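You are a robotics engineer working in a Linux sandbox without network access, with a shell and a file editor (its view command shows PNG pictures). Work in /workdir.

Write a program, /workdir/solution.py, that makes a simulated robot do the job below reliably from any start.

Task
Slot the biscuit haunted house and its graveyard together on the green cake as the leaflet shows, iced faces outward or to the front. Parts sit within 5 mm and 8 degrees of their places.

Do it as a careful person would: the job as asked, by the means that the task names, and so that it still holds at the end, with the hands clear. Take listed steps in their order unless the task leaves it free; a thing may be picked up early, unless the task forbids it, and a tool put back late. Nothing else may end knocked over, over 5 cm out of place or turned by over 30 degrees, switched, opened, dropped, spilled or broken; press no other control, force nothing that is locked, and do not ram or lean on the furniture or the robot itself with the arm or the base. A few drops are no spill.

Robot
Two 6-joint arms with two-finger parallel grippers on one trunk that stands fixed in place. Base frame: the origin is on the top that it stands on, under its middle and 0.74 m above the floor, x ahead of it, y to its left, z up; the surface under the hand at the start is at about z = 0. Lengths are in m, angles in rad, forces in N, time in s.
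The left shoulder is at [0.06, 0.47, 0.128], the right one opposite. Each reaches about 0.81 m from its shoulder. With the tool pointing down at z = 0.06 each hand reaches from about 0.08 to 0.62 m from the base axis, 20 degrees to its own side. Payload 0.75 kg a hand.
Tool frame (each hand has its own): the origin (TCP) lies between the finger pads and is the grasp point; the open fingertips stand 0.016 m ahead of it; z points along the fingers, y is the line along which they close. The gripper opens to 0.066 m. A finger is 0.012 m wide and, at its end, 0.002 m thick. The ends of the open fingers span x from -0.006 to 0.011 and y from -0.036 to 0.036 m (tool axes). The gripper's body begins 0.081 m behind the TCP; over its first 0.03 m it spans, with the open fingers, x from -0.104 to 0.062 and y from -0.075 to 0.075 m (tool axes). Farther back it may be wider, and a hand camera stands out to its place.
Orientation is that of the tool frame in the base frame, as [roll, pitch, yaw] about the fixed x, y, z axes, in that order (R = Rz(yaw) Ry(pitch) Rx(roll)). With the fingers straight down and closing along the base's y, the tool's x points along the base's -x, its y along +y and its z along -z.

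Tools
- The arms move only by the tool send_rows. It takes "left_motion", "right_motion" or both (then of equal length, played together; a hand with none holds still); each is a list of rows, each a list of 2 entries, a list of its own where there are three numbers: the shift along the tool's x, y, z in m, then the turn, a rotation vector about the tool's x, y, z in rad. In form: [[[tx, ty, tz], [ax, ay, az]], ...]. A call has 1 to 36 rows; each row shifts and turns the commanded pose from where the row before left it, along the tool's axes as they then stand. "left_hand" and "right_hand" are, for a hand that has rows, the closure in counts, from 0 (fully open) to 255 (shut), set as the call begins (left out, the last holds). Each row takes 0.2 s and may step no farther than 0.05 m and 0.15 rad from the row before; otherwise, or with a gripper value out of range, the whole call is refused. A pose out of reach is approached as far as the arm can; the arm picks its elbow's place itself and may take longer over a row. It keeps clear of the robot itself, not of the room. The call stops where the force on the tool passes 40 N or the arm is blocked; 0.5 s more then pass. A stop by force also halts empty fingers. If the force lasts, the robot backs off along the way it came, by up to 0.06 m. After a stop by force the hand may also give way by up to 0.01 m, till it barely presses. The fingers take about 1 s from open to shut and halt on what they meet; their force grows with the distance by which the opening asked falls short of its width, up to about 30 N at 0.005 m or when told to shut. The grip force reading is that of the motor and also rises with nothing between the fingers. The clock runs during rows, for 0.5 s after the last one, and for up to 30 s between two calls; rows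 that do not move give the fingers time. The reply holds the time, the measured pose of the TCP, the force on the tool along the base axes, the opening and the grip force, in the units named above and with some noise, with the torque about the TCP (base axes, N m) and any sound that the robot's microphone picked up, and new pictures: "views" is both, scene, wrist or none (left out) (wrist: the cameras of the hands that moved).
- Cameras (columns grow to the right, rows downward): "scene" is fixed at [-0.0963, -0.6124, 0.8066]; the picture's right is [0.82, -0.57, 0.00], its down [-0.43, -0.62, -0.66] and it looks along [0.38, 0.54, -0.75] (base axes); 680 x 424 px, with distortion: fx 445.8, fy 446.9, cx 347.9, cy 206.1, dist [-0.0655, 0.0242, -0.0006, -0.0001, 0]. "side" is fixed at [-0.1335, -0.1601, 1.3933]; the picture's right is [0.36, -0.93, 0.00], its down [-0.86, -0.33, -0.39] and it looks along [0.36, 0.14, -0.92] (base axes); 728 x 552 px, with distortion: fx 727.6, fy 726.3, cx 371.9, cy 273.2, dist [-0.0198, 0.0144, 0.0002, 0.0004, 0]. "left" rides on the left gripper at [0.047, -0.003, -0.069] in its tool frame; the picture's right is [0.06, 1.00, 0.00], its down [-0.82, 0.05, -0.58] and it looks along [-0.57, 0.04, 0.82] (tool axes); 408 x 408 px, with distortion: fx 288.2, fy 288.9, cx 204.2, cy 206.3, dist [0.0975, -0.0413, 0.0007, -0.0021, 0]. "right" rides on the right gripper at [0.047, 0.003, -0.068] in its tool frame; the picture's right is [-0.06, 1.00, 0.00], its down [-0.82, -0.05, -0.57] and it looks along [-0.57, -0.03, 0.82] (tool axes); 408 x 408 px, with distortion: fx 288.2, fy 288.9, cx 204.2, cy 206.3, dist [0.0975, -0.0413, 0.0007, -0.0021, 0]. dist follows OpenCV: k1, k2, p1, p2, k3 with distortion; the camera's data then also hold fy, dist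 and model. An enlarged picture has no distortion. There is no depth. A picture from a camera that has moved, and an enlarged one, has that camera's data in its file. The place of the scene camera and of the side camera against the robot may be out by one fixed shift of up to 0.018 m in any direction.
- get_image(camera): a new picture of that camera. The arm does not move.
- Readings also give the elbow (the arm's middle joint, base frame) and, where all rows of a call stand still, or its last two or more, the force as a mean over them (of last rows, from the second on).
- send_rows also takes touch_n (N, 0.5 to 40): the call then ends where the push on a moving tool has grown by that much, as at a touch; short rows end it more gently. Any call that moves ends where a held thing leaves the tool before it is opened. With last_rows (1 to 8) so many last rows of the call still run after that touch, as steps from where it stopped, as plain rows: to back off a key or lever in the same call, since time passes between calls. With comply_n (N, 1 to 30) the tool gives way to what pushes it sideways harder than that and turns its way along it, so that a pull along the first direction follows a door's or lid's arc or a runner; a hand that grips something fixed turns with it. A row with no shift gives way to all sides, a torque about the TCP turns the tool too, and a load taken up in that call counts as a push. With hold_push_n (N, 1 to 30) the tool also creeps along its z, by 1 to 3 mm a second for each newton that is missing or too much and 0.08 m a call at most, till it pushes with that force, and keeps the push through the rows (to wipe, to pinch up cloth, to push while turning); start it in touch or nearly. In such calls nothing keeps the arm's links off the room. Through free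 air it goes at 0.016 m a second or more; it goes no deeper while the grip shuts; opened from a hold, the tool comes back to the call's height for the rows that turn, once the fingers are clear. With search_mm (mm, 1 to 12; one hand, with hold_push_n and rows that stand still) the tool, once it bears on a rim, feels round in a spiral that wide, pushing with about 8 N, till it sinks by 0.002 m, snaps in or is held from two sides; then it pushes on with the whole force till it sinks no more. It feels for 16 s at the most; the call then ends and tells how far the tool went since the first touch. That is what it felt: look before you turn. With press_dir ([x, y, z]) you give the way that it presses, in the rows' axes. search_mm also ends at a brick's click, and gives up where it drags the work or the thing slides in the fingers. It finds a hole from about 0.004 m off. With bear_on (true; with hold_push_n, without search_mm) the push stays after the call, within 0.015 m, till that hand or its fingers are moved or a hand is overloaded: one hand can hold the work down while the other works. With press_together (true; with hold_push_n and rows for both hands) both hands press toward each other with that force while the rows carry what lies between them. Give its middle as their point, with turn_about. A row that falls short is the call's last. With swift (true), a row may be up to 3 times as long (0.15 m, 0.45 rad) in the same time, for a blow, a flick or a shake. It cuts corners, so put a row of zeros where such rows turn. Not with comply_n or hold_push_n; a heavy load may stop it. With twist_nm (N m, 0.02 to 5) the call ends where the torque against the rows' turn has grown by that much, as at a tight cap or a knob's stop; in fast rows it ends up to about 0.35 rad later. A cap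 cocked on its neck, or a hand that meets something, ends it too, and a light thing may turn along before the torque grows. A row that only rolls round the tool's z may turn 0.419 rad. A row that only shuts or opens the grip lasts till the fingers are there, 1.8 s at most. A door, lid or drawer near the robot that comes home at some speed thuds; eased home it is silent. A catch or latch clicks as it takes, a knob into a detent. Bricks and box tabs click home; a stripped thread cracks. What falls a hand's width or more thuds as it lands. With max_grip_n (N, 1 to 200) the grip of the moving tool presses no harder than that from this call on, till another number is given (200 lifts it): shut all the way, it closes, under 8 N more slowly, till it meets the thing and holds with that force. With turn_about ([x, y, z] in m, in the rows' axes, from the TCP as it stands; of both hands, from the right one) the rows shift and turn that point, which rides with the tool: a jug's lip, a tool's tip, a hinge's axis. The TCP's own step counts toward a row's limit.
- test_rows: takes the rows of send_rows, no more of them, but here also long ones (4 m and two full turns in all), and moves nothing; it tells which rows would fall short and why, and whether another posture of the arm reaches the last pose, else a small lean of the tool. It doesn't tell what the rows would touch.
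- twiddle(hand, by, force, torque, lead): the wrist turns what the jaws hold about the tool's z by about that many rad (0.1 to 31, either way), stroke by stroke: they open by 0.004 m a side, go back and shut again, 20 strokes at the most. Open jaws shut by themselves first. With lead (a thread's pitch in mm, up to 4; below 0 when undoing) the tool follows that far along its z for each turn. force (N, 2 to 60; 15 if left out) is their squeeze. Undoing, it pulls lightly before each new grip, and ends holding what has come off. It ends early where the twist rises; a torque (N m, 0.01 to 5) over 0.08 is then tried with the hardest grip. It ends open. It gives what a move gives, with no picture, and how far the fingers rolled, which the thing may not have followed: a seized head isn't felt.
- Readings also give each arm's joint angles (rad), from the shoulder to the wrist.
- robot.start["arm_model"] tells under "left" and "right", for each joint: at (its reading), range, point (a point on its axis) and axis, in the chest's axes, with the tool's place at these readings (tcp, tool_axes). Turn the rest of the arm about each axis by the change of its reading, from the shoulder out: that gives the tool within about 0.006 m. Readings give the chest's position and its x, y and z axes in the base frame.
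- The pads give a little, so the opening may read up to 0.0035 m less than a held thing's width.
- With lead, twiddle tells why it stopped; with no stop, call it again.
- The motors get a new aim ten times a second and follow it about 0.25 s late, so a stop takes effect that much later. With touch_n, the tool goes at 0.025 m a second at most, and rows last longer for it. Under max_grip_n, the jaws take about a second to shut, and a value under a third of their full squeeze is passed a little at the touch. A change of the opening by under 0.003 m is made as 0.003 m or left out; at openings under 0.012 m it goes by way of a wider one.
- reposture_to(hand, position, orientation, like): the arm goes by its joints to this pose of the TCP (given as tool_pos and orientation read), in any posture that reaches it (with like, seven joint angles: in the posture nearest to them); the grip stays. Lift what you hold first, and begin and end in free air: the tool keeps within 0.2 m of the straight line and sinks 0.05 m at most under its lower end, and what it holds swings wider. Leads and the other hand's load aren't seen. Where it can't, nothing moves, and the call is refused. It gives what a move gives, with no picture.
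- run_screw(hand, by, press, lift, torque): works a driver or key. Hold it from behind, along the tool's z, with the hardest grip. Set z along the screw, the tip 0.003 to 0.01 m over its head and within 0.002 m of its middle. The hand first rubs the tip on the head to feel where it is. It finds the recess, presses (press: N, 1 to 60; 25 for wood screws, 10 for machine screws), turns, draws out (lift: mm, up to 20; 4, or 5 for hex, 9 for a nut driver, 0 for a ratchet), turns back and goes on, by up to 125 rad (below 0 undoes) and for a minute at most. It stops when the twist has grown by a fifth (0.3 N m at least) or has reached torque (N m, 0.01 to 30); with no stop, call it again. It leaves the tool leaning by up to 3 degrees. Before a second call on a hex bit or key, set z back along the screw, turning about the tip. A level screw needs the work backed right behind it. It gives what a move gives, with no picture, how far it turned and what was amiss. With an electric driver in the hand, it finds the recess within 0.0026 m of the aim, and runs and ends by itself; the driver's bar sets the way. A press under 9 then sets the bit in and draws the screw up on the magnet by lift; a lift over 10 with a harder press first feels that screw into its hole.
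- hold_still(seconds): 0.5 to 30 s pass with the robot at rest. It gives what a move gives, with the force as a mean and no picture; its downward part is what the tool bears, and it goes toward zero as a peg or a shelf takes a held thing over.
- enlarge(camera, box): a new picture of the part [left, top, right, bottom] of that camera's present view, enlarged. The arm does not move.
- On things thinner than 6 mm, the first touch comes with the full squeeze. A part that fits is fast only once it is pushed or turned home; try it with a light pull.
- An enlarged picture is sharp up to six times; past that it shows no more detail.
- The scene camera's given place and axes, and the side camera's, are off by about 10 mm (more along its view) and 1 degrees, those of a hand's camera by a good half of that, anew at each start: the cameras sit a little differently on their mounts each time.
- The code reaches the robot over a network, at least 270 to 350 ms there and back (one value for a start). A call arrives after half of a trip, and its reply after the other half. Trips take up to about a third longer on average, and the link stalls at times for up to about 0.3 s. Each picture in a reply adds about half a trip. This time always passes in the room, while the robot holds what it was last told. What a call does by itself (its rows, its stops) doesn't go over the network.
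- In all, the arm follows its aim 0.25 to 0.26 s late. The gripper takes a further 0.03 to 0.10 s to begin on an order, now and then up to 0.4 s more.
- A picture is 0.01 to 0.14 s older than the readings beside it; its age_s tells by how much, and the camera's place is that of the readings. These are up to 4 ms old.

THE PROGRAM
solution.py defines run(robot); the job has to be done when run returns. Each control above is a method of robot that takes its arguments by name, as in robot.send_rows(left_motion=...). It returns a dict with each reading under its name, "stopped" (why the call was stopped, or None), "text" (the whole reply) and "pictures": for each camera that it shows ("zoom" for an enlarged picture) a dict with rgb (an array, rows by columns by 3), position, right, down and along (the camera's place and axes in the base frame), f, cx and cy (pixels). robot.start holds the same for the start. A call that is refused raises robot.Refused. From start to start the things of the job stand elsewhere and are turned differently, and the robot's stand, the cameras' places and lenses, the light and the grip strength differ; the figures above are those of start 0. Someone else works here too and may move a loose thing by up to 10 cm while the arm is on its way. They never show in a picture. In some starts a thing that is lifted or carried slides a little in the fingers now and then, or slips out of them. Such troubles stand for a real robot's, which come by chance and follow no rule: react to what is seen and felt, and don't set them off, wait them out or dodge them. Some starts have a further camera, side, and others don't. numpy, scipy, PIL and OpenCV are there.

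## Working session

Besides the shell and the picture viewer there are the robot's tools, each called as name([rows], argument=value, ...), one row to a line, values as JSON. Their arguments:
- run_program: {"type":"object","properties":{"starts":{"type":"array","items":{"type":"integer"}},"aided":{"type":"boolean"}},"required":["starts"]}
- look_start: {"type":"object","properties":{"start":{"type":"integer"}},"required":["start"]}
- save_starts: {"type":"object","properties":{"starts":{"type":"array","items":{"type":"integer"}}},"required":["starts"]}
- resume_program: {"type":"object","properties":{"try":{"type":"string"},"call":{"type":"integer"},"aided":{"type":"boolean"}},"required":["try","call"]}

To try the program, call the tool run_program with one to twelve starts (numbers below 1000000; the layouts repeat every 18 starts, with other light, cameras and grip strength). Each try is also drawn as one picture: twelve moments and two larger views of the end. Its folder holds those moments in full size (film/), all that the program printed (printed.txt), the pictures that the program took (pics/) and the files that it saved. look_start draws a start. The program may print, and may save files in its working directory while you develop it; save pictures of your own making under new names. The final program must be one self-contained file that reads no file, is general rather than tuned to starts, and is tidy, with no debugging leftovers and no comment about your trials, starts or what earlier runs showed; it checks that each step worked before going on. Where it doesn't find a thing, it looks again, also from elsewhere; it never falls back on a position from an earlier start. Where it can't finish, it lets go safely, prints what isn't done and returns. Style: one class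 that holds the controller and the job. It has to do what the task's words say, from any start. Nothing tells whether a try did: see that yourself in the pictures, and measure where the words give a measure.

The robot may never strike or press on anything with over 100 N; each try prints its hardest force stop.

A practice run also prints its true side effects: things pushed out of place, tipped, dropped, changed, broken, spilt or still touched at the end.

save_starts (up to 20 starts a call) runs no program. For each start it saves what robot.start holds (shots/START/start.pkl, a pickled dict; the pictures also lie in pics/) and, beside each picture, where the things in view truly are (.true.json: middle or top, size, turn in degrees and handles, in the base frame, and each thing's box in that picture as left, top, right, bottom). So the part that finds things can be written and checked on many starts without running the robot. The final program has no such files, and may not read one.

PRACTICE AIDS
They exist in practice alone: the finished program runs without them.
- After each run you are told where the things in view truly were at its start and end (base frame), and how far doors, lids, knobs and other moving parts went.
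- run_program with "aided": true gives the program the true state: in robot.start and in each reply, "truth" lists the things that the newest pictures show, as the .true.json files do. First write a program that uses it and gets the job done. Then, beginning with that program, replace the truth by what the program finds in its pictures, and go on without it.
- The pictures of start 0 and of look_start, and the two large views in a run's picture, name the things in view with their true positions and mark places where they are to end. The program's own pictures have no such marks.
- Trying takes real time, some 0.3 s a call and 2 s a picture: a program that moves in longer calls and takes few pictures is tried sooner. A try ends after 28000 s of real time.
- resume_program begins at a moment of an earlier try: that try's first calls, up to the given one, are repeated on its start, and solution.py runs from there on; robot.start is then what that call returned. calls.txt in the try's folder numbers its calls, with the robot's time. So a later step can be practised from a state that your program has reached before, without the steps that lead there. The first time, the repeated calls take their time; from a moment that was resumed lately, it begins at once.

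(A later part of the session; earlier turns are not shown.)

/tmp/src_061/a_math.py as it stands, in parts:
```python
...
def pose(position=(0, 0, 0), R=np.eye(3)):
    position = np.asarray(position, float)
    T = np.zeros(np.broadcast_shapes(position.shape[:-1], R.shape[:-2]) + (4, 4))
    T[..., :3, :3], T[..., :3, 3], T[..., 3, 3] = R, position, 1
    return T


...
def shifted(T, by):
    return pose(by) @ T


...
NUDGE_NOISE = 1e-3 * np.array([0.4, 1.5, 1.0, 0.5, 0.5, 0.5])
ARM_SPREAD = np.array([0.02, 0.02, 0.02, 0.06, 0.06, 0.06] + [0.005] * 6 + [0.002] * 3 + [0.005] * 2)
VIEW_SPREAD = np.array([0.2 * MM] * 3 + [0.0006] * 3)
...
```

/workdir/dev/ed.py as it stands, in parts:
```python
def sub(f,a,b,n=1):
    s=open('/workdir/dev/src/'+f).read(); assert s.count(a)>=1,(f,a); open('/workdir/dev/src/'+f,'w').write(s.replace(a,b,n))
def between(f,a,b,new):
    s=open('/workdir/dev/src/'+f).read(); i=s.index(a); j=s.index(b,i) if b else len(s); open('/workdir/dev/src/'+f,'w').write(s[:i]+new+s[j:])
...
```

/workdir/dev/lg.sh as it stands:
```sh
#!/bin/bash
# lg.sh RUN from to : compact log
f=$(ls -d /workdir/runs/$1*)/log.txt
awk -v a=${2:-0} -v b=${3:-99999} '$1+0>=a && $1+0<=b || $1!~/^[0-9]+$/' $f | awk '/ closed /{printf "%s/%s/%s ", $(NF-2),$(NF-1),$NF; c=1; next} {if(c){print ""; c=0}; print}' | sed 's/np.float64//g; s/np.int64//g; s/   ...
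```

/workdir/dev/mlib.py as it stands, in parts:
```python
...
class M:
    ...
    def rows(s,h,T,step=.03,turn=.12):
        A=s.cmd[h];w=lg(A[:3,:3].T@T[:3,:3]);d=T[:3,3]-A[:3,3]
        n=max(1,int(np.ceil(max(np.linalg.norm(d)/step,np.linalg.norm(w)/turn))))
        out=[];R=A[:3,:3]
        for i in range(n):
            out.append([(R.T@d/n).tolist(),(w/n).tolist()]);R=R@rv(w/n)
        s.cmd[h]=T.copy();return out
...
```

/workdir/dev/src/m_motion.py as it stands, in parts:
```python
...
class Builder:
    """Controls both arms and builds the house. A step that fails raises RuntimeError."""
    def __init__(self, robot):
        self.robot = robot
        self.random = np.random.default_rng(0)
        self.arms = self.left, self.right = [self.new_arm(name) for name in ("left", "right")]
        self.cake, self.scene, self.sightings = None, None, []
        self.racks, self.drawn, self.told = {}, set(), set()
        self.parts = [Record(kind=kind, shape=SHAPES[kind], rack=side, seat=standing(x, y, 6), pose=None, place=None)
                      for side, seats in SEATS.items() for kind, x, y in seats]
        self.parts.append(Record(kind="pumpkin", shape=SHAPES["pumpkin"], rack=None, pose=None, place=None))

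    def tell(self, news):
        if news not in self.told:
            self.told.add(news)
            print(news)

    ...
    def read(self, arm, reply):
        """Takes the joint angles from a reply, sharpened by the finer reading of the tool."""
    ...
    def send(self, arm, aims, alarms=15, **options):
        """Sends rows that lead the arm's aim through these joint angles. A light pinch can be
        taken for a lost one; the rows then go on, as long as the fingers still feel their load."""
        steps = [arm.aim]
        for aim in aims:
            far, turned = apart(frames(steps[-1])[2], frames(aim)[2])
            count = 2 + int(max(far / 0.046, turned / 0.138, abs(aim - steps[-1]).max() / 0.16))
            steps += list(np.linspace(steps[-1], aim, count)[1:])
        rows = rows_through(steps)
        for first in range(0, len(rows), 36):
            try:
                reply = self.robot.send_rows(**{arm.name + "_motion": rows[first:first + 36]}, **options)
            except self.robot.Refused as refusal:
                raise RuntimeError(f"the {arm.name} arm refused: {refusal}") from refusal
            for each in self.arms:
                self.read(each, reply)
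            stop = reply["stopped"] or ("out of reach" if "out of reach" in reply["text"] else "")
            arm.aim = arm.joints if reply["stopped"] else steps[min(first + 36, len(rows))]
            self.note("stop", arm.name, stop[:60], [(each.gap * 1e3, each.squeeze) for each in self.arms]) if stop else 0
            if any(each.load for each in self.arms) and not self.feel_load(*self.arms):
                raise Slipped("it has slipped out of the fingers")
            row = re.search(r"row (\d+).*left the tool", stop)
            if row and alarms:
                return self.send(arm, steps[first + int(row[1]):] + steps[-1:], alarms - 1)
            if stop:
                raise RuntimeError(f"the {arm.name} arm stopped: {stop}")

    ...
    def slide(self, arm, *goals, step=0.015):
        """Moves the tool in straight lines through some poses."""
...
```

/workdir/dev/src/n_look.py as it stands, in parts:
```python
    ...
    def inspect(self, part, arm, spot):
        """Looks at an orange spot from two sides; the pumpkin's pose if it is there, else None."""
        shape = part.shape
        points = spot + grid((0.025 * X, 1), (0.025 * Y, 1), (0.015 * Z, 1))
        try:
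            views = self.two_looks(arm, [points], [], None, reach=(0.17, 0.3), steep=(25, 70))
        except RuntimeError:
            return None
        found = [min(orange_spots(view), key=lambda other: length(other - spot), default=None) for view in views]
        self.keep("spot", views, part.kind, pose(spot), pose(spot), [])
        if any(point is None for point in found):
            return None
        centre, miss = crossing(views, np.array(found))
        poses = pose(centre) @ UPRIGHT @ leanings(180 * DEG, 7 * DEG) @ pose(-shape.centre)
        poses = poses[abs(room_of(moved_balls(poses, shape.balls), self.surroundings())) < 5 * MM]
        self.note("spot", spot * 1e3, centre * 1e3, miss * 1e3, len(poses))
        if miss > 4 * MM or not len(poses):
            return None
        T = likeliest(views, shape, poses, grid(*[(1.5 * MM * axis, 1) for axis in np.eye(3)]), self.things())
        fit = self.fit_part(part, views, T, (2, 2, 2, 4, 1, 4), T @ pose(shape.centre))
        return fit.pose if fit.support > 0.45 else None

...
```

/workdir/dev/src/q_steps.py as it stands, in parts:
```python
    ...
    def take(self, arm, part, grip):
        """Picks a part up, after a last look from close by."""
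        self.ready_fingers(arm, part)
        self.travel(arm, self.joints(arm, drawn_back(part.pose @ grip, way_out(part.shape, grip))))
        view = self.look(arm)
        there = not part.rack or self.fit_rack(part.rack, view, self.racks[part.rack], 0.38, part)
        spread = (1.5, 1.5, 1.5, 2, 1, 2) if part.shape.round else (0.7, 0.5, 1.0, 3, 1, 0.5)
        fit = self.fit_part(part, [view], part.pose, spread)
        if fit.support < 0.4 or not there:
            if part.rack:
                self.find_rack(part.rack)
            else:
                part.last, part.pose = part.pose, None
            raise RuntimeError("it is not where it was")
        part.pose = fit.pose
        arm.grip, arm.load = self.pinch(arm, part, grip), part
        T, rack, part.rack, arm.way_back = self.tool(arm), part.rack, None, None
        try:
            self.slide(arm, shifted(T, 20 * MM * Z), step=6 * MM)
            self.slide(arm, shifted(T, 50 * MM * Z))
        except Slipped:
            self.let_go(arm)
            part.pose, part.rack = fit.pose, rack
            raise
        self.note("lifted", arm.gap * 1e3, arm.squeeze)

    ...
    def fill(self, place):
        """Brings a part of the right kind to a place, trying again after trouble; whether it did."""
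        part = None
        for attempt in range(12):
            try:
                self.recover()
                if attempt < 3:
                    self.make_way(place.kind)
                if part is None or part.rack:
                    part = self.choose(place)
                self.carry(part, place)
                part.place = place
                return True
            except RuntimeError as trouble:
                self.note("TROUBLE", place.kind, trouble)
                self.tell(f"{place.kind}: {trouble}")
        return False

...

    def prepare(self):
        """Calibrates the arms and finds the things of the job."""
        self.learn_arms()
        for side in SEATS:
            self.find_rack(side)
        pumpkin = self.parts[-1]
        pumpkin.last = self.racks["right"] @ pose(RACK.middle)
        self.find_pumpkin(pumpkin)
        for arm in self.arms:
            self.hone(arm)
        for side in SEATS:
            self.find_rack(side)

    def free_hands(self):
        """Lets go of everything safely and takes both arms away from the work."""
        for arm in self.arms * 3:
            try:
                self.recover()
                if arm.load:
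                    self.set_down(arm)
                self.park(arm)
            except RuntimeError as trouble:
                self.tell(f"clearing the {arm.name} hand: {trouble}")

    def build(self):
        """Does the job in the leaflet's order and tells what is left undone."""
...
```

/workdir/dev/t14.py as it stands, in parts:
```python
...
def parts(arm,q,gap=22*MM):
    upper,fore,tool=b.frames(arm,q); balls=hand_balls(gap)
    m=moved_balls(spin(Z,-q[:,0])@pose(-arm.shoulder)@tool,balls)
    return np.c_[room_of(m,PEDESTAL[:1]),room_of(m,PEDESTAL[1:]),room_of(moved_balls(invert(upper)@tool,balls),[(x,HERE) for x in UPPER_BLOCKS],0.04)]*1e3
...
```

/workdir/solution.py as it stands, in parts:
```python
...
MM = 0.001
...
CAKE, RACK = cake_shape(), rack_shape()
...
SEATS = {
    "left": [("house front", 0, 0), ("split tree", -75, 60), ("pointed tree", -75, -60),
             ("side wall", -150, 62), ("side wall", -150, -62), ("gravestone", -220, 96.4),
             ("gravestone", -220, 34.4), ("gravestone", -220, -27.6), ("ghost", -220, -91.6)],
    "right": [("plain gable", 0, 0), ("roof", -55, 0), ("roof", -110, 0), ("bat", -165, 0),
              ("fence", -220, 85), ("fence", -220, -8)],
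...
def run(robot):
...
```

```bash
cd /workdir/dev; for r in 063_start149 063_start159 063_start160 063_start164 063_start151; do echo "== $r"; ./lg.sh $r 0 9999 | grep -v "true up\| fit " | grep -B7 "TROUBLE.*does not go in" | cut -c1-120; done | head -150
```

```text
== 063_start149
1105 travel left [[172, 167, 90], [166, 92, 71], [149, 25, 101]]
1109 grip 2.8 [-0.38 -0.15 0.93]
1110 settled right 0 [ 0.06 -1.69 -0.86 -0.7 -4.77 -3.04]
1113 grip 3.0 [-0.42 -0.17 0.81]
1116 settled right 3 [-0.25 -0.22 -0.48 3.98 -4.88 -7.18]
1118 grip 2.4 [-0.57 -0.21 0.51]
1118 found [ 0.84 13.98 0.18 -3.22 12.5 33.37]
1118 TROUBLE fence it does not go in
== 063_start159
311 settled left 2 [ 0.15 -0.67 0.62 -0.78 -3.02 4.11]
314 grip 3.5 [-0.04 -0.95 0.52]
316 settled left 2 [ 0.41 -0.82 -0.07 4.68 -4.08 -3.01]
318 grip 3.8 [ 0.06 -1.52 0.53]
318 found [ 1.05 13.66 1.41 -16.71 4.33 5.61]
320 grip 3.1 [ 0.17 -1.64 0.49]
320 found [ 1.64 12.99 2.11 -21.31 5.28 18. ]
320 TROUBLE side wall it does not go in
--
1073 travel right [[253, 108, 128], [180, 204, 95]]
1077 grip 3.4 [-0.19 0.63 -0.6 ]
1078 settled left 0 [ 0.56 0.29 0.15 -5.89 -3.02 -2.8 ]
1081 grip 3.5 [-0.16 0.53 -0.54]
1089 settled left 8 [-1.06 0.04 -0.32 -0.83 1.35 -3.35]
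1091 grip 3.7 [-0.13 0.47 -0.47]
1091 found [ 2.02 13.18 0.59 -6.2 -0.24 120.12]
1091 TROUBLE fence it does not go in
== 063_start160
503 travel right [[351, 24, 180]]
507 grip 3.4 [ 0.36 -0.36 0.74]
508 settled left 0 [ 0.28 0.09 0.36 -0.27 1.92 -1.8 ]
511 grip 3.1 [ 0.37 -0.66 0.71]
518 settled left 7 [-0.01 -0.14 -0.28 7.37 4.11 -0.36]
520 grip 3.2 [ 0.47 -0.78 0.68]
520 found [ -1. 7.27 0.18 -1.62 1. -15.75]
520 TROUBLE roof it does not go in
--
954 travel right [[245, 105, 148], [144, 144, 114]]
958 grip 3.3 [-0. 0.79 0.01]
959 settled left 0 [ 0.44 -1.1 -0.54 -3.96 1.56 -2.64]
962 grip 4.2 [0.03 0.83 0.07]
967 settled left 5 [-0.46 -0.37 -0.08 4.82 5.56 4.31]
969 grip 3.5 [0.1 0.72 0.54]
969 found [ 0.72 12.24 0.44 -12.78 -13.39 77.95]
969 TROUBLE fence it does not go in
== 063_start164
375 settled left 1 [ 0.13 1.75 1.01 -4.71 -0.05 2.22]
378 grip 4.3 [ 0.12 -0.39 1.12]
380 settled left 1 [ 0.55 -0.51 0.18 -1.47 1.51 1.21]
383 grip 3.8 [ 0.27 -0.81 1.13]
385 settled left 2 [ 0.25 0.99 -0.45 -4.14 -2.99 2.48]
387 grip 3.9 [ 0.34 -0.7 1.15]
387 found [ 0.05 15.54 0.74 -0.11 -0.25 1.34]
387 TROUBLE side wall it does not go in
--
941 travel right [[148, 178, 142]]
945 grip 3.4 [-0.56 0.08 1.01]
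946 settled left 0 [ 0.08 -0.43 1.11 -5.62 0.89 2.82]
949 grip 3.9 [-0.54 0.01 1.04]
953 settled left 4 [-0.32 -0.88 -0.55 7.94 6.74 -1.4 ]
955 grip 3.8 [-0.57 -0.02 1.06]
955 found [ 1.07 13.57 0.77 -21.72 -1.98 29.68]
955 TROUBLE ghost it does not go in
--
1099 settled right 0 [-0.44 1.5 1.57 0.93 3.22 -1.51]
1102 grip 3.5 [-0.01 -0.84 -0.65]
1105 settled right 3 [ 0.28 0.62 0.34 -1.51 -0.9 -5.06]
1107 grip 3.6 [-0.14 -0.74 -0.62]
1107 found [ -1.73 18.43 -0.65 4.74 0.64 -26.28]
1109 grip 3.2 [-0.19 -0.54 -0.68]
1109 found [ -2.04 15.15 -0.22 3.64 0.4 -150.68]
1109 TROUBLE fence it does not go in
== 063_start151
354 settled left 1 [-0.97 -1.14 1.07 -0.92 -0.51 -4.9 ]
357 grip 3.4 [ 0.6 -0.11 0.31]
358 settled left 0 [ 0.4 0.52 -0.04 3.01 2.55 2.54]
361 grip 3.8 [ 0.74 -0.44 0.37]
363 settled left 2 [ -0.27 0.46 0.06 -11.59 -0.02 0.25]
365 grip 3.4 [ 0.96 -0.86 0.39]
365 found [ 0.43 15.4 -0.01 15.5 0.12 -1.46]
365 TROUBLE side wall it does not go in
--
951 settled left 0 [ 0.16 1.17 0.48 -1.43 1.13 2.26]
954 grip 3.3 [-0.24 -0.25 -2. ]
957 settled left 3 [-0.43 -0.55 0.03 0.5 -2.62 7.17]
959 grip 3.3 [-0.25 -0.28 -2.03]
959 found [ 0.38 15.07 0.03 0.73 1.69 -10.3 ]
961 grip 3.8 [-0.25 -0.32 -2.05]
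961 found [ 0.39 13.7 0.36 -2.12 1.32 -24.55]
961 TROUBLE gravestone it does not go in
--
1039 grip 4.2 [ 0.75 -0.35 -1.44]
1041 grip 4.8 [ 0.82 -0.6 -1.37]
1048 settled left 7 [ 0.43 0.24 0.23 0.6 -1.92 3.98]
1050 grip 4.3 [ 0.82 -0.61 -1.37]
1050 found [-1.04 13.49 -0.85 2.3 0.67 -9.75]
1052 grip 4.9 [ 0.81 -0.59 -1.36]
1052 found [ -1.43 13.19 -1.05 1.2 2.25 -27.36]
1052 TROUBLE gravestone it does not go in
```

```bash
cd /workdir/dev; cat build.sh x5.py; cat src/0_head.py; sed -n 1,94p src/a_math.py; cat src/b_shapes.py
```

```text
#!/bin/bash
# usage: build.sh [experiment.py]  -> /workdir/solution.py
cd /workdir/dev
cat src/*.py > /workdir/solution.py
if [ -n "$1" ]; then cat dbg.py "$@" >> /workdir/solution.py; fi
python -m py_compile /workdir/solution.py && wc -l /workdir/solution.py
def run(robot):
    b = make(robot)
    try: b.build()
    except Exception: traceback.print_exc(file=_LOG); print(traceback.format_exc()[-600:])
    finish(b)
"""Builds the biscuit haunted house and its graveyard on the green cake.

The hands' cameras and joints are calibrated on the cake. Each part is then found by its edges,
pinched lightly, handed to the other arm if need be, and lowered into its place while the free
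hand's camera watches.
"""
import math
import re
from types import SimpleNamespace as Record

import cv2
import numpy as np
from scipy.optimize import linear_sum_assignment
from scipy.sparse.csgraph import dijkstra
from scipy.spatial.transform import Rotation

MM = 0.001
DEG = math.pi / 180


# ---------------------------------------------------------------- rigid motions
# A pose is a 4 x 4 matrix. Most functions here also take stacks of poses or angles.

X, Y, Z = np.eye(3)
HERE = np.eye(4)


def length(v):
    return np.linalg.norm(v, axis=-1)


def unit(v):
    return v / (length(v)[..., None] + 1e-12)


def about(axis, angle):
    x, y, z = axis
    K = np.array([[0, -z, y], [z, 0, -x], [-y, x, 0]])
    angle = np.asarray(angle)[..., None, None]
    return np.eye(3) + np.sin(angle) * K + (1 - np.cos(angle)) * (K @ K)


def turn(vector):
    return cv2.Rodrigues(np.asarray(vector, float))[0]


def turn_vector(R):
    s = 0.5 * np.array([R[2, 1] - R[1, 2], R[0, 2] - R[2, 0], R[1, 0] - R[0, 1]])
    sine, cosine = np.linalg.norm(s), 0.5 * (np.trace(R) - 1)
    if cosine < -0.99:
        return Rotation.from_matrix(R).as_rotvec()
    return s * np.arctan2(sine, cosine) / sine if sine > 1e-12 else s


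def pose(position=(0, 0, 0), R=np.eye(3)):
    position = np.asarray(position, float)
    T = np.zeros(np.broadcast_shapes(position.shape[:-1], R.shape[:-2]) + (4, 4))
    T[..., :3, :3], T[..., :3, 3], T[..., 3, 3] = R, position, 1
    return T


def spin(axis, angle):
    return pose(R=about(axis, angle))


def flat_pose(x, y, z, yaw):
    return pose((x, y, z), about(Z, yaw))


def yaw_of(T):
    return np.arctan2(T[..., 1, 0], T[..., 0, 0])


def invert(T):
    R = T[..., :3, :3].swapaxes(-1, -2)
    return pose(-(R @ T[..., :3, 3:])[..., 0], R)


def apply(T, points):
    points = np.asarray(points, float)
    origin = T[..., None, :3, 3] if T.ndim > 2 and points.ndim > 1 else T[..., :3, 3]
    return points @ T[..., :3, :3].swapaxes(-1, -2) + origin


def twist(x):
    """The pose that shifts by x[:3] and turns by the rotation vector x[3:]."""
    return pose(x[:3], turn(x[3:6]))


def untwist(T):
    return np.r_[T[:3, 3], turn_vector(T[:3, :3])]


def carried(T):
    """Takes a small shift and turn from the frame T to the frame in which T is given."""
    R = T[:3, :3]
    return np.block([[R, np.cross(np.eye(3), T[:3, 3]) @ R], [np.zeros((3, 3)), R]])


def shifted(T, by):
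    return pose(by) @ T


def turned_at(point, motion):
    """The same turn, made about another point."""
    return pose(point) @ motion @ pose(-np.asarray(point))


def blend(A, B, t):
    R = A[:3, :3] @ turn(t * turn_vector(A[:3, :3].T @ B[:3, :3]))
    return pose(A[:3, 3] + t * (B[:3, 3] - A[:3, 3]), R)



# ---------------------------------------------------------------- shapes
# A shape is an outline in its own x-y plane, given a thickness along its z. A solid is a pair of
# a shape and its pose. What moves is also stood in for by balls: rows of centre and radius.

def rectangle(x0, x1, y0, y1, radius=0.0):
    """An anticlockwise outline, with round corners if a radius is given."""
    if not radius:
        return np.array([(x0, y0), (x1, y0), (x1, y1), (x0, y1)], float)
    centres = rectangle(x0 + radius, x1 - radius, y0 + radius, y1 - radius)
    angles = (np.arange(4)[:, None] + 2 + np.linspace(0, 1, 6)) * math.pi / 2
    return (centres[:, None] + radius * np.stack([np.cos(angles), np.sin(angles)], -1)).reshape(-1, 2)


def circle(x, y, radius, corners=16):
    angles = np.arange(corners) * 2 * math.pi / corners
    return np.c_[x + radius * np.cos(angles), y + radius * np.sin(angles)]


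def mirrored(half):
    """The whole outline from its right half, which runs upward."""
    half = np.array(half, float)
    return np.vstack([half, half[half[:, 0] != 0][::-1] * (-1, 1)])


def along(outline, spacing):
    """Points spread along the sides of an outline, and the direction of each."""
    points, ways = [], []
    for a, b in zip(outline, np.roll(outline, -1, axis=0)):
        count = max(1, round(length(b - a) / spacing))
        points += [a + (b - a) * (k + 0.5) / count for k in range(count)]
        ways += [unit(b - a)] * count
    return np.array(points), np.array(ways)


def rim(outline, z, slopes, spacing=4.0, crease=1.0, contour=1.0):
    """Edge samples round an outline (mm) at the height z. Each row holds the point, the edge's
    direction, the normals of the two faces that meet there (slopes: degrees from z outward),
    and how plainly the edge shows as a crease between them and as a contour."""
    points, ways = along(outline, spacing)
    one = np.ones(len(points))
    outward = np.c_[ways[:, 1], -ways[:, 0], 0 * one]
    normals = [math.cos(a * DEG) * Z + math.sin(a * DEG) * outward for a in slopes]
    return np.c_[points * MM, z * MM * one, ways, 0 * one, *normals, crease * one, contour * one]


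def prism(outline, low, high, edges=None):
    """A shape from an outline and its reach along z, all in mm."""
    cell = max(0.5, np.ptp(outline, axis=0).max() / 400)
    corner = outline.min(axis=0) - 60
    size = np.ceil((outline.max(axis=0) + 60 - corner) / cell).astype(int)
    solid = np.zeros(size[::-1], np.uint8)
    cv2.fillPoly(solid, [np.round((outline - corner) / cell * 16).astype(np.int32)], 1, shift=4)
    outside = cv2.distanceTransform(1 - solid, cv2.DIST_L2, cv2.DIST_MASK_PRECISE)
    inside = cv2.distanceTransform(solid, cv2.DIST_L2, cv2.DIST_MASK_PRECISE)
    box = np.array([[*outline.min(axis=0), low], [*outline.max(axis=0), high]]) * MM
    return Record(outline=outline * MM, box=box, middle=box.mean(axis=0), edges=edges, round=False,
                  field=(outside - np.maximum(inside - 1, 0)) * cell * MM, corner=corner * MM, cell=cell * MM)


def block(x0, x1, y0, y1, z0, z1):
    return prism(rectangle(x0, x1, y0, y1), z0, z1)


def balls_of(shape, size, extra=0.0):
    """Balls of about this size (mm) that fill a block, each grown by the extra."""
    counts = np.maximum(np.round((shape.box[1] - shape.box[0]) / (size * MM)), 1).astype(int)
    cell = (shape.box[1] - shape.box[0]) / counts
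    centres = shape.box[0] + (np.indices(counts).reshape(3, -1).T + 0.5) * cell
    return np.c_[centres, np.full(len(centres), 0.36 * length(cell) + extra * MM)]


def moved_balls(T, balls):
    centres = apply(T, balls[:, :3])
    return np.concatenate([centres, np.broadcast_to(balls[:, 3:], centres.shape[:-1] + (1,))], -1)


def from_outline(shape, points):
    """Signed distance of points from the outline, in the shape's x-y plane or, if the shape is
    round, in the plane through its y axis."""
    rows, columns = shape.field.shape
    x = np.hypot(points[..., 0], points[..., 2]) if shape.round else points[..., 0]
    u, v = (x - shape.corner[0]) / shape.cell, (points[..., 1] - shape.corner[1]) / shape.cell
    column, row = np.clip(u, 0, columns - 1), np.clip(v, 0, rows - 1)
    near = shape.field[(row + 0.5).astype(int), (column + 0.5).astype(int)]
    return near + np.hypot(u - column, v - row) * shape.cell


def room_of(balls, solids, enough=0.04):
    """For each set in a stack of balls, its least distance from the solids, up to enough."""
    least = np.full(len(balls), enough)
    if not len(balls):
        return least
    reach = balls[..., 3].max() + enough
    low, high = balls[..., :3].min(axis=(0, 1)), balls[..., :3].max(axis=(0, 1))
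    flat = balls.reshape(-1, 4)
    for shape, T in solids:
        middle, half = apply(T, shape.middle), abs(T[:3, :3]) @ (shape.box[1] - shape.middle) + reach
        if np.any(middle - half > high) or np.any(middle + half < low):
            continue
        near = np.flatnonzero(abs(flat[:, 0] - middle[0]) < half[0])
        for k in (2, 1):
            near = near[abs(flat[near, k] - middle[k]) < half[k]]
        local = (flat[near, :3] - T[:3, 3]) @ T[:3, :3]
        side = from_outline(shape, local)
        deep = np.maximum(shape.box[0, 2] - local[:, 2], local[:, 2] - shape.box[1, 2])
        gap = np.where((side > 0) & (deep > 0), np.hypot(side, deep), np.maximum(side, deep))
        np.minimum.at(least, near // balls.shape[1], gap - flat[near, 3])
    return least


def hidden(solids, eye, points, grow=0.0):
    """Which points lie behind one of the solids, seen from the eye (or each from its own)."""
    result = np.zeros(len(points), bool)
    for shape, T in solids:
        start = (points - T[:3, 3]) @ T[:3, :3]
        ray = (eye - points) @ T[:3, :3] + 1e-12
        a, b = (shape.box[0] - grow - start) / ray, (shape.box[1] + grow - start) / ray
        enter = np.maximum(np.minimum(a, b).max(axis=1), 0)
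        leave = np.minimum(np.maximum(a, b).min(axis=1), 1)
        hit = np.flatnonzero((leave > enter) & ~result)
        if len(hit):
            t = enter[hit, None] + (leave - enter)[hit, None] * np.linspace(0, 1, 14)
            inside = from_outline(shape, start[hit, None] + t[..., None] * ray[hit, None])
            result[hit] = inside.min(axis=1) < grow
    return result
```

```bash
cd /workdir/dev; cat src/c_vision.py; cat ed.py
```

```text
# ---------------------------------------------------------------- pictures

EDGE_NOISE, EDGE_SAMPLES = 0.6, 40
TABLE_X, TABLE_Y = (-0.1, 0.75), (-0.75, 0.75)


def make_view(picture):
    """A picture with its lens and the camera's pose, as they are given."""
    u, _, v = np.linalg.svd(np.array([picture["right"], picture["down"], picture["along"]]).T)
    return Record(rgb=np.asarray(picture["rgb"], np.float32), pose=pose(picture["position"], u @ v), vague=[],
                  focal=np.array([picture["f"], picture.get("fy", picture["f"])]),
                  centre=np.array([picture["cx"], picture["cy"]]) - 0.5,
                  dist=np.array(picture.get("dist", np.zeros(5)), float))


def project(view, points):
    local = (points - view.pose[:3, 3]) @ view.pose[:3, :3]
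    depth = np.maximum(local[..., 2], 1e-3)
    x, y = local[..., 0] / depth, local[..., 1] / depth
    if view.dist.any():
        k1, k2, p1, p2 = view.dist[:4]
        r2 = np.minimum(x * x + y * y, 1.5)
        radial = 1 + r2 * (k1 + k2 * r2)
        x, y = (x * radial + 2 * p1 * x * y + p2 * (r2 + 2 * x * x),
                y * radial + 2 * p2 * x * y + p1 * (r2 + 2 * y * y))
    return np.stack([x, y], -1) * view.focal + view.centre


def rays(view, pixels):
    """The directions in which the camera sees these pixels."""
    K = np.array([[view.focal[0], 0, view.centre[0]], [0, view.focal[1], view.centre[1]], [0, 0, 1]])
    flat = cv2.undistortPoints(np.array(pixels, float).reshape(-1, 1, 2), K, view.dist)[:, 0]
    return unit(np.c_[flat, np.ones(len(flat))] @ view.pose[:3, :3].T)


def in_picture(view, pixels, border=3):
    return ((pixels > border) & (pixels < np.array(view.rgb.shape[1::-1]) - 1 - border)).all(axis=-1)


def sample(image, pixels, border=cv2.BORDER_REPLICATE):
    """The image's values at a two-dimensional array of pixel places."""
    return cv2.remap(image, pixels.astype(np.float32), None, cv2.INTER_LINEAR, borderMode=border)


def greenness(rgb):
    return (rgb[..., 1] - 0.25 * rgb[..., 0] - 0.75 * rgb[..., 2]) / (rgb.sum(axis=-1) / 3 + 30) \
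        - 1.5 * np.maximum(rgb[..., 0] - rgb[..., 1], 0) / (rgb.sum(axis=-1) / 3 + 30)


def from_above(view, image, height, cell=4 * MM):
    """The image laid on the level plane at this height; rows run along x, columns along y."""
    x, y = np.meshgrid(np.arange(*TABLE_X, cell), np.arange(*TABLE_Y, cell), indexing="ij")
    ground = np.stack([x, y, np.full_like(x, height)], -1)
    return sample(image, project(view, ground), cv2.BORDER_CONSTANT), ground


def match_slab(mask, ground, shape, yaws):
    """The level pose at which a slab's top best covers the mask, with a bare band round it."""
    cell = ground[1, 0, 0] - ground[0, 0, 0]
    half = int(np.linalg.norm(shape.outline, axis=1).max() / cell) + 8
    steps = np.arange(-half, half + 1) * cell
    around = np.stack([*np.meshgrid(steps, steps, indexing="ij"), np.zeros((len(steps),) * 2)], -1)
    best = (-np.inf, None)
    for yaw in yaws:
        edge = from_outline(shape, around @ about(Z, yaw))
        stencil = ((edge < 0) - 1.0 * ((edge > 4 * MM) & (edge < 20 * MM))) / (edge < 0).sum()
        score = cv2.filter2D(mask, -1, stencil.astype(np.float32), borderType=cv2.BORDER_CONSTANT)
        spot = np.unravel_index(score.argmax(), score.shape)
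        if score[spot] > best[0]:
            best = (score[spot], flat_pose(*ground[spot], yaw))
    return best


def orange_spots(view):
    """Where lone orange patches of the pumpkin's size lie on the level of its middle, best first."""
    red, green, blue = np.moveaxis(view.rgb, -1, 0)
    radius = np.hypot(*np.mgrid[-17:18, -17:18]) * 2
    disc, ring, score = radius < 14, (radius > 24) & (radius < 34), 0
    for most_blue, most_green in ((0.5, 0.76), (0.7, 0.87)):
        orange = (blue < most_blue * red - 10) & (green < most_green * red) & (green > 0.3 * red)
        mask, ground = from_above(view, np.float32(orange), 25 * MM, 2 * MM)
        score = np.maximum(score, cv2.filter2D(mask, -1, np.float32(disc / disc.sum() - 1.3 * ring / ring.sum())))
    count, labels = cv2.connectedComponents(np.uint8(score > 0.4))
    patches = sorted([labels == k for k in range(1, count)], key=lambda patch: -score[patch].max())
    return [np.average(ground[patch], axis=0, weights=score[patch] - 0.4) for patch in patches]


def crossing(views, points):
    """Where the lines of sight to these points come nearest, and how far they miss it."""
    eyes = np.array([view.pose[:3, 3] for view in views])
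    across = np.eye(3) - np.einsum("ki,kj->kij", *[unit(points - eyes)] * 2)
    point = np.linalg.solve(across.sum(axis=0), np.einsum("kij,kj->i", across, eyes))
    return point, length(np.einsum("kij,kj->ki", across, point - eyes)).max()


# ---------------------------------------------------------------- fitting edges

def round_contour(shape, eye):
    """The sides of a round shape's stalks and the contour of its body, which move with the eye."""
    side = unit(np.cross(Y, eye))
    stalks = [np.r_[sign * radius * side + y * Y, Y, 1] for sign in (-1, 1) for radius, y in shape.stalks]
    axes, ring = np.array([side, np.cross(unit((eye - shape.centre) / shape.radii), side)]), circle(0, 0, 1, 40)
    body = np.c_[shape.centre + ring @ axes * shape.radii, unit(ring[:, ::-1] * (-1, 1) @ axes * shape.radii)]
    return np.vstack([stalks, np.c_[body, np.full(len(body), 0.4)]])


def facing_edges(shape, eye):
    """Rows of point, direction and weight for the edges that face an eye in the shape's frame."""
    edges = shape.edges
    sight = unit(eye - edges[:, :3])
    one, other = (edges[:, 6:9] * sight).sum(axis=1), (edges[:, 9:12] * sight).sum(axis=1)
    weight = np.where(np.minimum(one, other) < 0, edges[:, 13], edges[:, 12])
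    keep = (np.maximum(one, other) > 0.05) & (weight > 0) & (abs((edges[:, 3:6] * sight).sum(axis=1)) < 0.97)
    facing = np.c_[edges[:, :6], weight][keep]
    return np.vstack([facing, round_contour(shape, eye)]) if shape.round else facing


def visible_edges(view, members, T, solids=()):
    """The edge samples of some solids that the camera should see, in the frame T: points,
    directions, weights. Other solids hide what is behind them, the view's vague ones with a margin."""
    eye, rows = view.pose[:3, 3], []
    for shape, U in members:
        edges = facing_edges(shape, apply(invert(U), eye))
        rows.append(np.c_[apply(U, edges[:, :3]), edges[:, 3:6] @ U[:3, :3].T, edges[:, 6]])
    edges = np.vstack(rows)
    edges = edges[in_picture(view, project(view, edges[:, :3]))]
    edges = edges[~hidden(solids, eye, edges[:, :3], -0.7 * MM)]
    edges = edges[~hidden(view.vague, eye, edges[:, :3], 1.5 * MM)]
    return apply(invert(T), edges[:, :3]), edges[:, 3:6] @ T[:3, :3], edges[:, 6]


def edge_normals(view, points, ways):
    """Where edge samples fall in the picture, and the normal of each there."""
    pixels = project(view, points)
    tangent = unit(project(view, points + 1e-4 * ways) - pixels)
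    return pixels, np.c_[-tangent[:, 1], tangent[:, 0]]


def stressed(rgb):
    """Colours, with their hue counting for more than their brightness."""
    return 1.6 * rgb - rgb.mean(axis=-1, keepdims=True)


def tones(view):
    """The picture on a scale where a step counts alike in light and in shade."""
    if not hasattr(view, "tones"):
        view.tones = stressed(np.log(view.rgb + 25)).astype(np.float32)
    return view.tones


def edge_maps(view, blur):
    """For each of eight directions, how clearly an edge with that normal passes each pixel."""
    image = cv2.GaussianBlur(tones(view), (0, 0), 0.9)
    gx, gy = [np.atleast_3d(cv2.Sobel(image, cv2.CV_32F, 1 - k, k, scale=1 / 8)) for k in (0, 1)]
    xx, xy, yy = (gx * gx).sum(axis=2), (gx * gy).sum(axis=2), (gy * gy).sum(axis=2)
    total = xx + yy + 1e-9
    maps = []
    for angle in np.arange(8) * math.pi / 8:
        c, s = math.cos(angle), math.sin(angle)
        share = (c * c * xx + 2 * c * s * xy + s * s * yy) / total
        maps.append(cv2.GaussianBlur((share * share) ** 2 * total / (total + 0.03 ** 2), (0, 0), blur))
    return np.array(maps)


def evidence(view, maps, placed, ways, weight, shifts):
    """How well some edge samples lie on a picture's edges when they are moved by each shift."""
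    _, normal = edge_normals(view, placed, ways)
    bins = np.round(np.arctan2(normal[:, 1], normal[:, 0]) * 8 / math.pi).astype(int) % 8
    pixels = project(view, placed + shifts[:, None])
    inside = in_picture(view, pixels, 0)
    pixels = (pixels * inside[..., None] + 0.5).astype(int)
    return (maps[bins, pixels[..., 1], pixels[..., 0]] * inside) @ weight


def search(sights, poses, shifts, blur):
    """The best of all poses, each moved by all shifts. A sight is a view and edge samples."""
    score = np.zeros((len(poses), len(shifts)))
    for view, edges in sights:
        maps, every = edge_maps(view, blur), max(1, len(edges[0]) // 100)
        points, ways, weight = [a[::every] for a in edges]
        for k, T in enumerate(poses if len(points) else ()):
            score[k] += evidence(view, maps, apply(T, points), ways @ T[:3, :3].T, weight * every, shifts)
    k, n = np.unravel_index(score.argmax(), score.shape)
    return shifted(poses[k], shifts[n])


def likeliest(views, shape, poses, shifts, solids):
    """Like search, for poses that show different edges: those that are missing count against one."""
    score = np.zeros((len(poses), len(shifts)))
    for view in views:
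        maps = edge_maps(view, 0.9 * MM * view.focal[0] / length(view.pose[:3, 3] - poses[0, :3, 3])) - 0.1
        for k, T in enumerate(poses):
            score[k] += evidence(view, maps, *visible_edges(view, [(shape, T)], HERE, solids + [(shape, T)]), shifts)
    k, n = np.unravel_index(score.argmax(), score.shape)
    return shifted(poses[k], shifts[n])


def leanings(widest, step):
    """Turns that lean the y axis every way, in even steps up to an angle."""
    return np.array([spin(about(Y, heading) @ X, tilt) for tilt in np.arange(0, widest, step)
                     for heading in np.linspace(0, 2 * math.pi, 1 + int(2 * math.pi * math.sin(tilt) / step), False)])


def grid(*spans):
    """All sums of one multiple of each step; a span is (step vector, multiples either way)."""
    points = np.zeros((1, 3))
    for step, count in spans:
        points = (points[:, None] + np.arange(-count, count + 1)[:, None] * step).reshape(-1, 3)
    return points


def nearest_edges(view, pixels, normal, reach):
    """How far along each normal the picture's edge lies (pixels), and how strong it is."""
    steps = np.arange(-reach - 1.5, reach + 1.51, 0.5)
    tangent = normal[:, ::-1] * (1, -1)
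    line = pixels[:, None] + steps[:, None] * normal[:, None]
    profile = sum(sample(view.rgb, line + k * tangent[:, None]) for k in (-1, 0, 1)) / 3
    change = profile[:, 2:] - profile[:, :-2]
    level = profile[:, 1:-1] + 25
    slope, contrast = length(stressed(change)), length(stressed(change / level))[:, 1:-1]
    before, here, after = slope[:, :-2], slope[:, 1:-1], slope[:, 2:]
    steps = steps[2:-2]
    peaks = (here >= before) & (here >= after)
    pick = np.argmax(peaks * contrast / (contrast + 0.1) * np.exp(-0.5 * (steps / reach) ** 2), axis=1)
    a, b, c, strength, found = [v[np.arange(len(pick)), pick] for v in (before, here, after, contrast, peaks)]
    return steps[pick] + 0.25 * (a - c) / np.minimum(a - 2 * b + c, -1e-9) * found, strength * found


def refine(sights, T, spread, reaches=(5, 4, 3, 2, 2), prior=None):
    """Moves a shape's pose till its edges lie on those of the pictures. A sight is (view, edge
    samples); spread is how far the pose may be from the prior, along and about its own axes.
    Gives the pose, the share of the edges found, and the information about the pose."""
    prior = T if prior is None else prior
    stiffness = np.diag(1 / np.asarray(spread, float) ** 2)
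    sights = [(view, edges) for view, edges in sights if len(edges[0]) >= 4]
    if not sights:
        return Record(pose=T, support=0.0, count=0, information=np.zeros((6, 6)))
    for reach in reaches:
        rows = []
        for view, (points, ways, weight) in sights:
            pixels, normal = edge_normals(view, apply(T, points), ways @ T[:3, :3].T)
            offset, strength = nearest_edges(view, pixels, normal, reach)
            slopes = [((project(view, apply(T @ twist(1e-5 * e), points)) - pixels) * normal).sum(axis=1)
                      for e in np.eye(6)]
            clear = strength ** 2 / (strength ** 2 + 0.03 ** 2) * in_picture(view, pixels)
            worth = np.full(len(clear), min(1, EDGE_SAMPLES / weight.sum()) / EDGE_NOISE ** 2)
            rows.append(np.c_[np.array(slopes).T / 1e-5, offset, weight, clear, worth])
        J, (offset, weight, clear, worth) = np.vstack(rows)[:, :6], np.vstack(rows)[:, 6:].T
        drift, step = untwist(invert(prior) @ T), np.zeros(6)
        for scale in (reach / 2, reach / 3, reach / 4, reach / 4):
            trust = weight * clear * worth / (1 + ((offset - J @ step) / scale) ** 2) ** 2
            information = J.T @ (trust[:, None] * J)
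            step = np.linalg.solve(information + stiffness, J.T @ (trust * offset) - stiffness @ drift)
        T = T @ twist(step)
    support = weight @ (clear * (abs(offset - J @ step) < 1.0)) / weight.sum()
    return Record(pose=T, support=support, count=len(weight), information=information)
def sub(f,a,b,n=1):
    s=open('/workdir/dev/src/'+f).read(); assert s.count(a)>=1,(f,a); open('/workdir/dev/src/'+f,'w').write(s.replace(a,b,n))
def between(f,a,b,new):
    s=open('/workdir/dev/src/'+f).read(); i=s.index(a); j=s.index(b,i) if b else len(s); open('/workdir/dev/src/'+f,'w').write(s[:i]+new+s[j:])
def append(f,t): open('/workdir/dev/src/'+f,'a').write(t)
```

```bash
cd /workdir/dev; cp -r src /tmp/src_063; cat > /tmp/e.py <<'E'
from ed import *
sub('a_math.py','ARM_SPREAD =','LIFT_LAG = 1e-3 * np.array([0, 4.0, 4.5, 0, 0, 0])\nARM_SPREAD =')
sub('q_steps.py','''        """Picks a part up, after a last look from close by."""''','''        """Picks a part up, after a last look from close by. The shoulder and the elbow lag as they
        turn back to lift, so they are led further; else the part would be levered in its slot."""''')
sub('q_steps.py','''        try:
            self.slide(arm, shifted(T, 20 * MM * Z), step=6 * MM)''','''        arm.aim = arm.aim + LIFT_LAG
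        try:
            self.slide(arm, shifted(T, 20 * MM * Z), step=6 * MM)''')
sub('m_motion.py','''        self.robot = robot
''','''        self.robot, self.troubles = robot, (RuntimeError, ValueError, robot.Refused)
''')
sub('m_motion.py','''            try:
                reply = self.robot.send_rows(**{arm.name + "_motion": rows[first:first + 36]}, **options)
            except self.robot.Refused as refusal:
                raise RuntimeError(f"the {arm.name} arm refused: {refusal}") from refusal
''','''            reply = self.robot.send_rows(**{arm.name + "_motion": rows[first:first + 36]}, **options)
''')
sub('q_steps.py','except RuntimeError as trouble:','except self.troubles as trouble:',9)
sub('n_look.py','except RuntimeError as trouble:','except self.troubles as trouble:',9)
sub('n_look.py','except RuntimeError:','except self.troubles:',9)
between('q_steps.py','    def prepare(self):','    def free_hands','''    def insist(self, step, *arguments):
        """Does a step of the preparation, trying twice more after trouble."""
        for _ in range(2):
            try:
                return step(*arguments)
            except self.troubles as trouble:
                self.note("TROUBLE", "preparing", trouble)
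                self.tell(f"preparing: {trouble}")
        return step(*arguments)

    def prepare(self):
        """Calibrates the arms and finds the things of the job."""
        self.insist(self.learn_arms)
        for side in SEATS:
            self.insist(self.find_rack, side)
        pumpkin = self.parts[-1]
        pumpkin.last = self.racks["right"] @ pose(RACK.middle)
        self.insist(self.find_pumpkin, pumpkin)
        for arm in self.arms:
            self.insist(self.hone, arm)
        for side in SEATS:
            self.insist(self.find_rack, side)

''')
E
PYTHONPATH=. python /tmp/e.py; grep -n "except" src/*.py
cat > final.py <<'E'
"""writes the finished program"""
import glob,re,ast,sys
s=''.join(open(f).read() for f in sorted(glob.glob('/workdir/dev/src/*.py')))
s=''.join(l for l in s.splitlines(True) if not re.match(r'\s*self\.(note|keep)\(',l))
s+='\n\ndef run(robot):\n    Builder(robot).build()\n'
assert 'self.note' not in s and 'self.keep' not in s
tree=ast.parse(s)
open(sys.argv[1] if len(sys.argv)>1 else '/workdir/solution.py','w').write(s)
print(len(s.splitlines()),'lines; long:',[(i+1,len(l)) for i,l in enumerate(s.splitlines()) if len(l)>120])
# unused names
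used={n.id for n in ast.walk(tree) if isinstance(n,ast.Name) and isinstance(n.ctx,ast.Load)}|{n.attr for n in ast.walk(tree) if isinstance(n,ast.Attribute) and isinstance(n.ctx,ast.Load)}
for n in ast.walk(tree):
    if isinstance(n,(ast.FunctionDef,ast.ClassDef)) and n.name not in used|{'run','__init__'}: print('unused def',n.name)
    if isinstance(n,ast.FunctionDef):
        load={m.id for m in ast.walk(n) if isinstance(m,ast.Name) and isinstance(m.ctx,ast.Load)}
        for v in {m.id for m in ast.walk(n) if isinstance(m,ast.Name) and isinstance(m.ctx,ast.Store)}|{a.arg for a in n.args.args}:
            if v not in load and v not in('_','self'): print('unused local',n.name,v)
    if isinstance(n,ast.Attribute) and isinstance(n.ctx,ast.Store) and n.attr not in used: print('unused attr',n.attr)
    if isinstance(n,ast.Call) and getattr(n.func,'id','')=='Record':
        for k in n.keywords:
            if k.arg and k.arg not in used: print('unused field',k.arg)
for n in tree.body:
    if isinstance(n,ast.Assign):
        for m in ast.walk(n.targets[0]):
            if isinstance(m,ast.Name) and m.id not in used: print('unused global',m.id)
E
python final.py /tmp/final.py; cat t13.py | head -30
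```

```text
src/n_look.py:298:            except self.troubles as trouble:
src/n_look.py:307:        except self.troubles:
src/q_steps.py:126:        except Slipped:
src/q_steps.py:239:        except Slipped:
src/q_steps.py:375:            except self.troubles as trouble:
src/q_steps.py:396:            except self.troubles as trouble:
src/q_steps.py:422:            except self.troubles as trouble:
src/q_steps.py:433:        except self.troubles as trouble:
2000 lines; long: [(610, 123), (644, 121), (694, 125), (788, 126), (1040, 122), (1085, 127), (1246, 132), (1405, 122), (1424, 126), (1503, 124), (1504, 123), (1528, 131), (1532, 121), (1559, 128), (1565, 122), (1727, 123), (1738, 124), (1832, 125), (1847, 129), (1850, 127), (1947, 123)]
unused def rays
from sim import *
for s in (1,2,8):
    b=world(s); racks=b.racks; b.racks={}
    for arm in b.arms:
        T=pose((0.35, arm.side*0.36, .26), about(Y,165*DEG)); q=b.joints(arm,T)
        print(b.route(arm,q,14*MM,True) is not None); arm.joints=q
    for arm in b.arms:
        tried=[]
        for k in range(8): tried.append(b.cake_view(arm,tried))
        print(s,arm.name,len(tried),[b.route(arm,q,14*MM,True) is not None for q in tried])
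```

```bash
cd /workdir/dev; awk 'length>120 && !/self\.(note|keep)\(/ {print FILENAME":"FNR": "$0}' src/*.py
```

```text
src/d_kit.py:21:         edges.append(rim(rectangle(back - 150, 70 - back, back - 200, 110 - back, 12 - back), z, slopes, 12, 0.3 * crease))
src/d_kit.py:55:     rings = np.vstack([rim(circle(0, 0, radius, 10), height, slopes, crease=crease) for radius, height, slopes, crease in
src/d_kit.py:105:                   release=pose(1.3 * MM * Z * bool(steeper)) @ turned_at(np.array([0, 8, 3.5]) * MM, spin(X, steeper * DEG)))
src/e_hand.py:64:         return pose(shape.centre) @ spin(Y, random.uniform(0, 2 * math.pi, count)) @ grips @ pose(3 * MM * Z), np.zeros(count)
src/m_motion.py:212:         balls, guarded = [np.vstack([hand(arm.gap if gap is None else gap)] + load) for hand in (hand_balls, guard_balls)]
src/m_motion.py:257:                 q = arm.joints + share * (goal - arm.joints) + self.random.normal(0, 2 * spread, (250, 6)) * (0, 0, 0, 1, 1, 1)
src/n_look.py:112:                 turns = grid(*[(axis * 3 * MM / r, int(2.5 * s * r / (3 * MM))) for axis, r, s in zip(np.eye(3), size, spread[3:])])
src/n_look.py:278:         near = self.racks.get(side, self.scene @ pose((RACK_ZONES[side].middle - RACK.middle) * (1, 1, 0) - CAKE_TOP * Z))
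src/n_look.py:297:                 yield self.look_from(arm, self.vantage(arm, [points], self.surroundings(), reach=(0.25, 0.4), steep=(40, 85)))
src/p_job.py:39:         stages += [self.above(arm, place, goal, lift) @ grips for lift in np.linspace(place.clear, place.mouth + 8 * MM, 3)]
src/p_job.py:40:         return self.strain(arm, stages, cost + leverage(part.shape, goal @ place.release, grips), self.opening(part, True),
src/p_job.py:64:             T = pose(self.random.uniform((0.16, -0.15, 0.1), (0.38, 0.15, 0.3), (count, 3))) @ spin(Z, yaw) @ spin(X, roll) @ level
src/p_job.py:68:                 total = self.strain(arm, [T @ G, drawn_back(T @ G, way_out(part.shape, G))], total, gap, solids, 12 * MM)
src/p_job.py:95:                 last = np.min([self.putting_cost(self.other(arm), part, place, goal, grips, quality) for goal in goals], axis=0)
src/p_job.py:101:                 relay = np.where(cosine < 0.1, quality + short_of(-cosine, 0.3, 0.3) + last.min() + HANDOVER_COST, np.inf)
src/q_steps.py:158:         later = [(part.shape, mouth)] + [s for T in tools for s in self.body(arm, self.joints(arm, T), self.opening(part))]
src/q_steps.py:169:                 carrier.pose = self.fit_part(carrier, views, carrier.pose, (0.3, 0.3, 0.3, 0.7, 0.3, 0.2), prior=meant).pose
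src/q_steps.py:266:             views = self.two_looks(arm, [self.outline_points(part, goal)], self.body(self.other(arm)), self.face(part, goal))
src/q_steps.py:281:         T = pose(self.random.uniform((0.1, -0.5, 0), (0.5, 0.5, 0), (count, 3)), Rotation.random(count, self.random).as_matrix())
src/q_steps.py:284:         cost = np.where(room_of(moved_balls(T, shape.balls), self.things()) > 0.03, 100 * apply(T, shape.centre)[:, 2], np.inf)
src/q_steps.py:385:         places = [place] + [later for later in LEAFLET if later.kind == place.kind and later is not place][1 - len(spare):]
```

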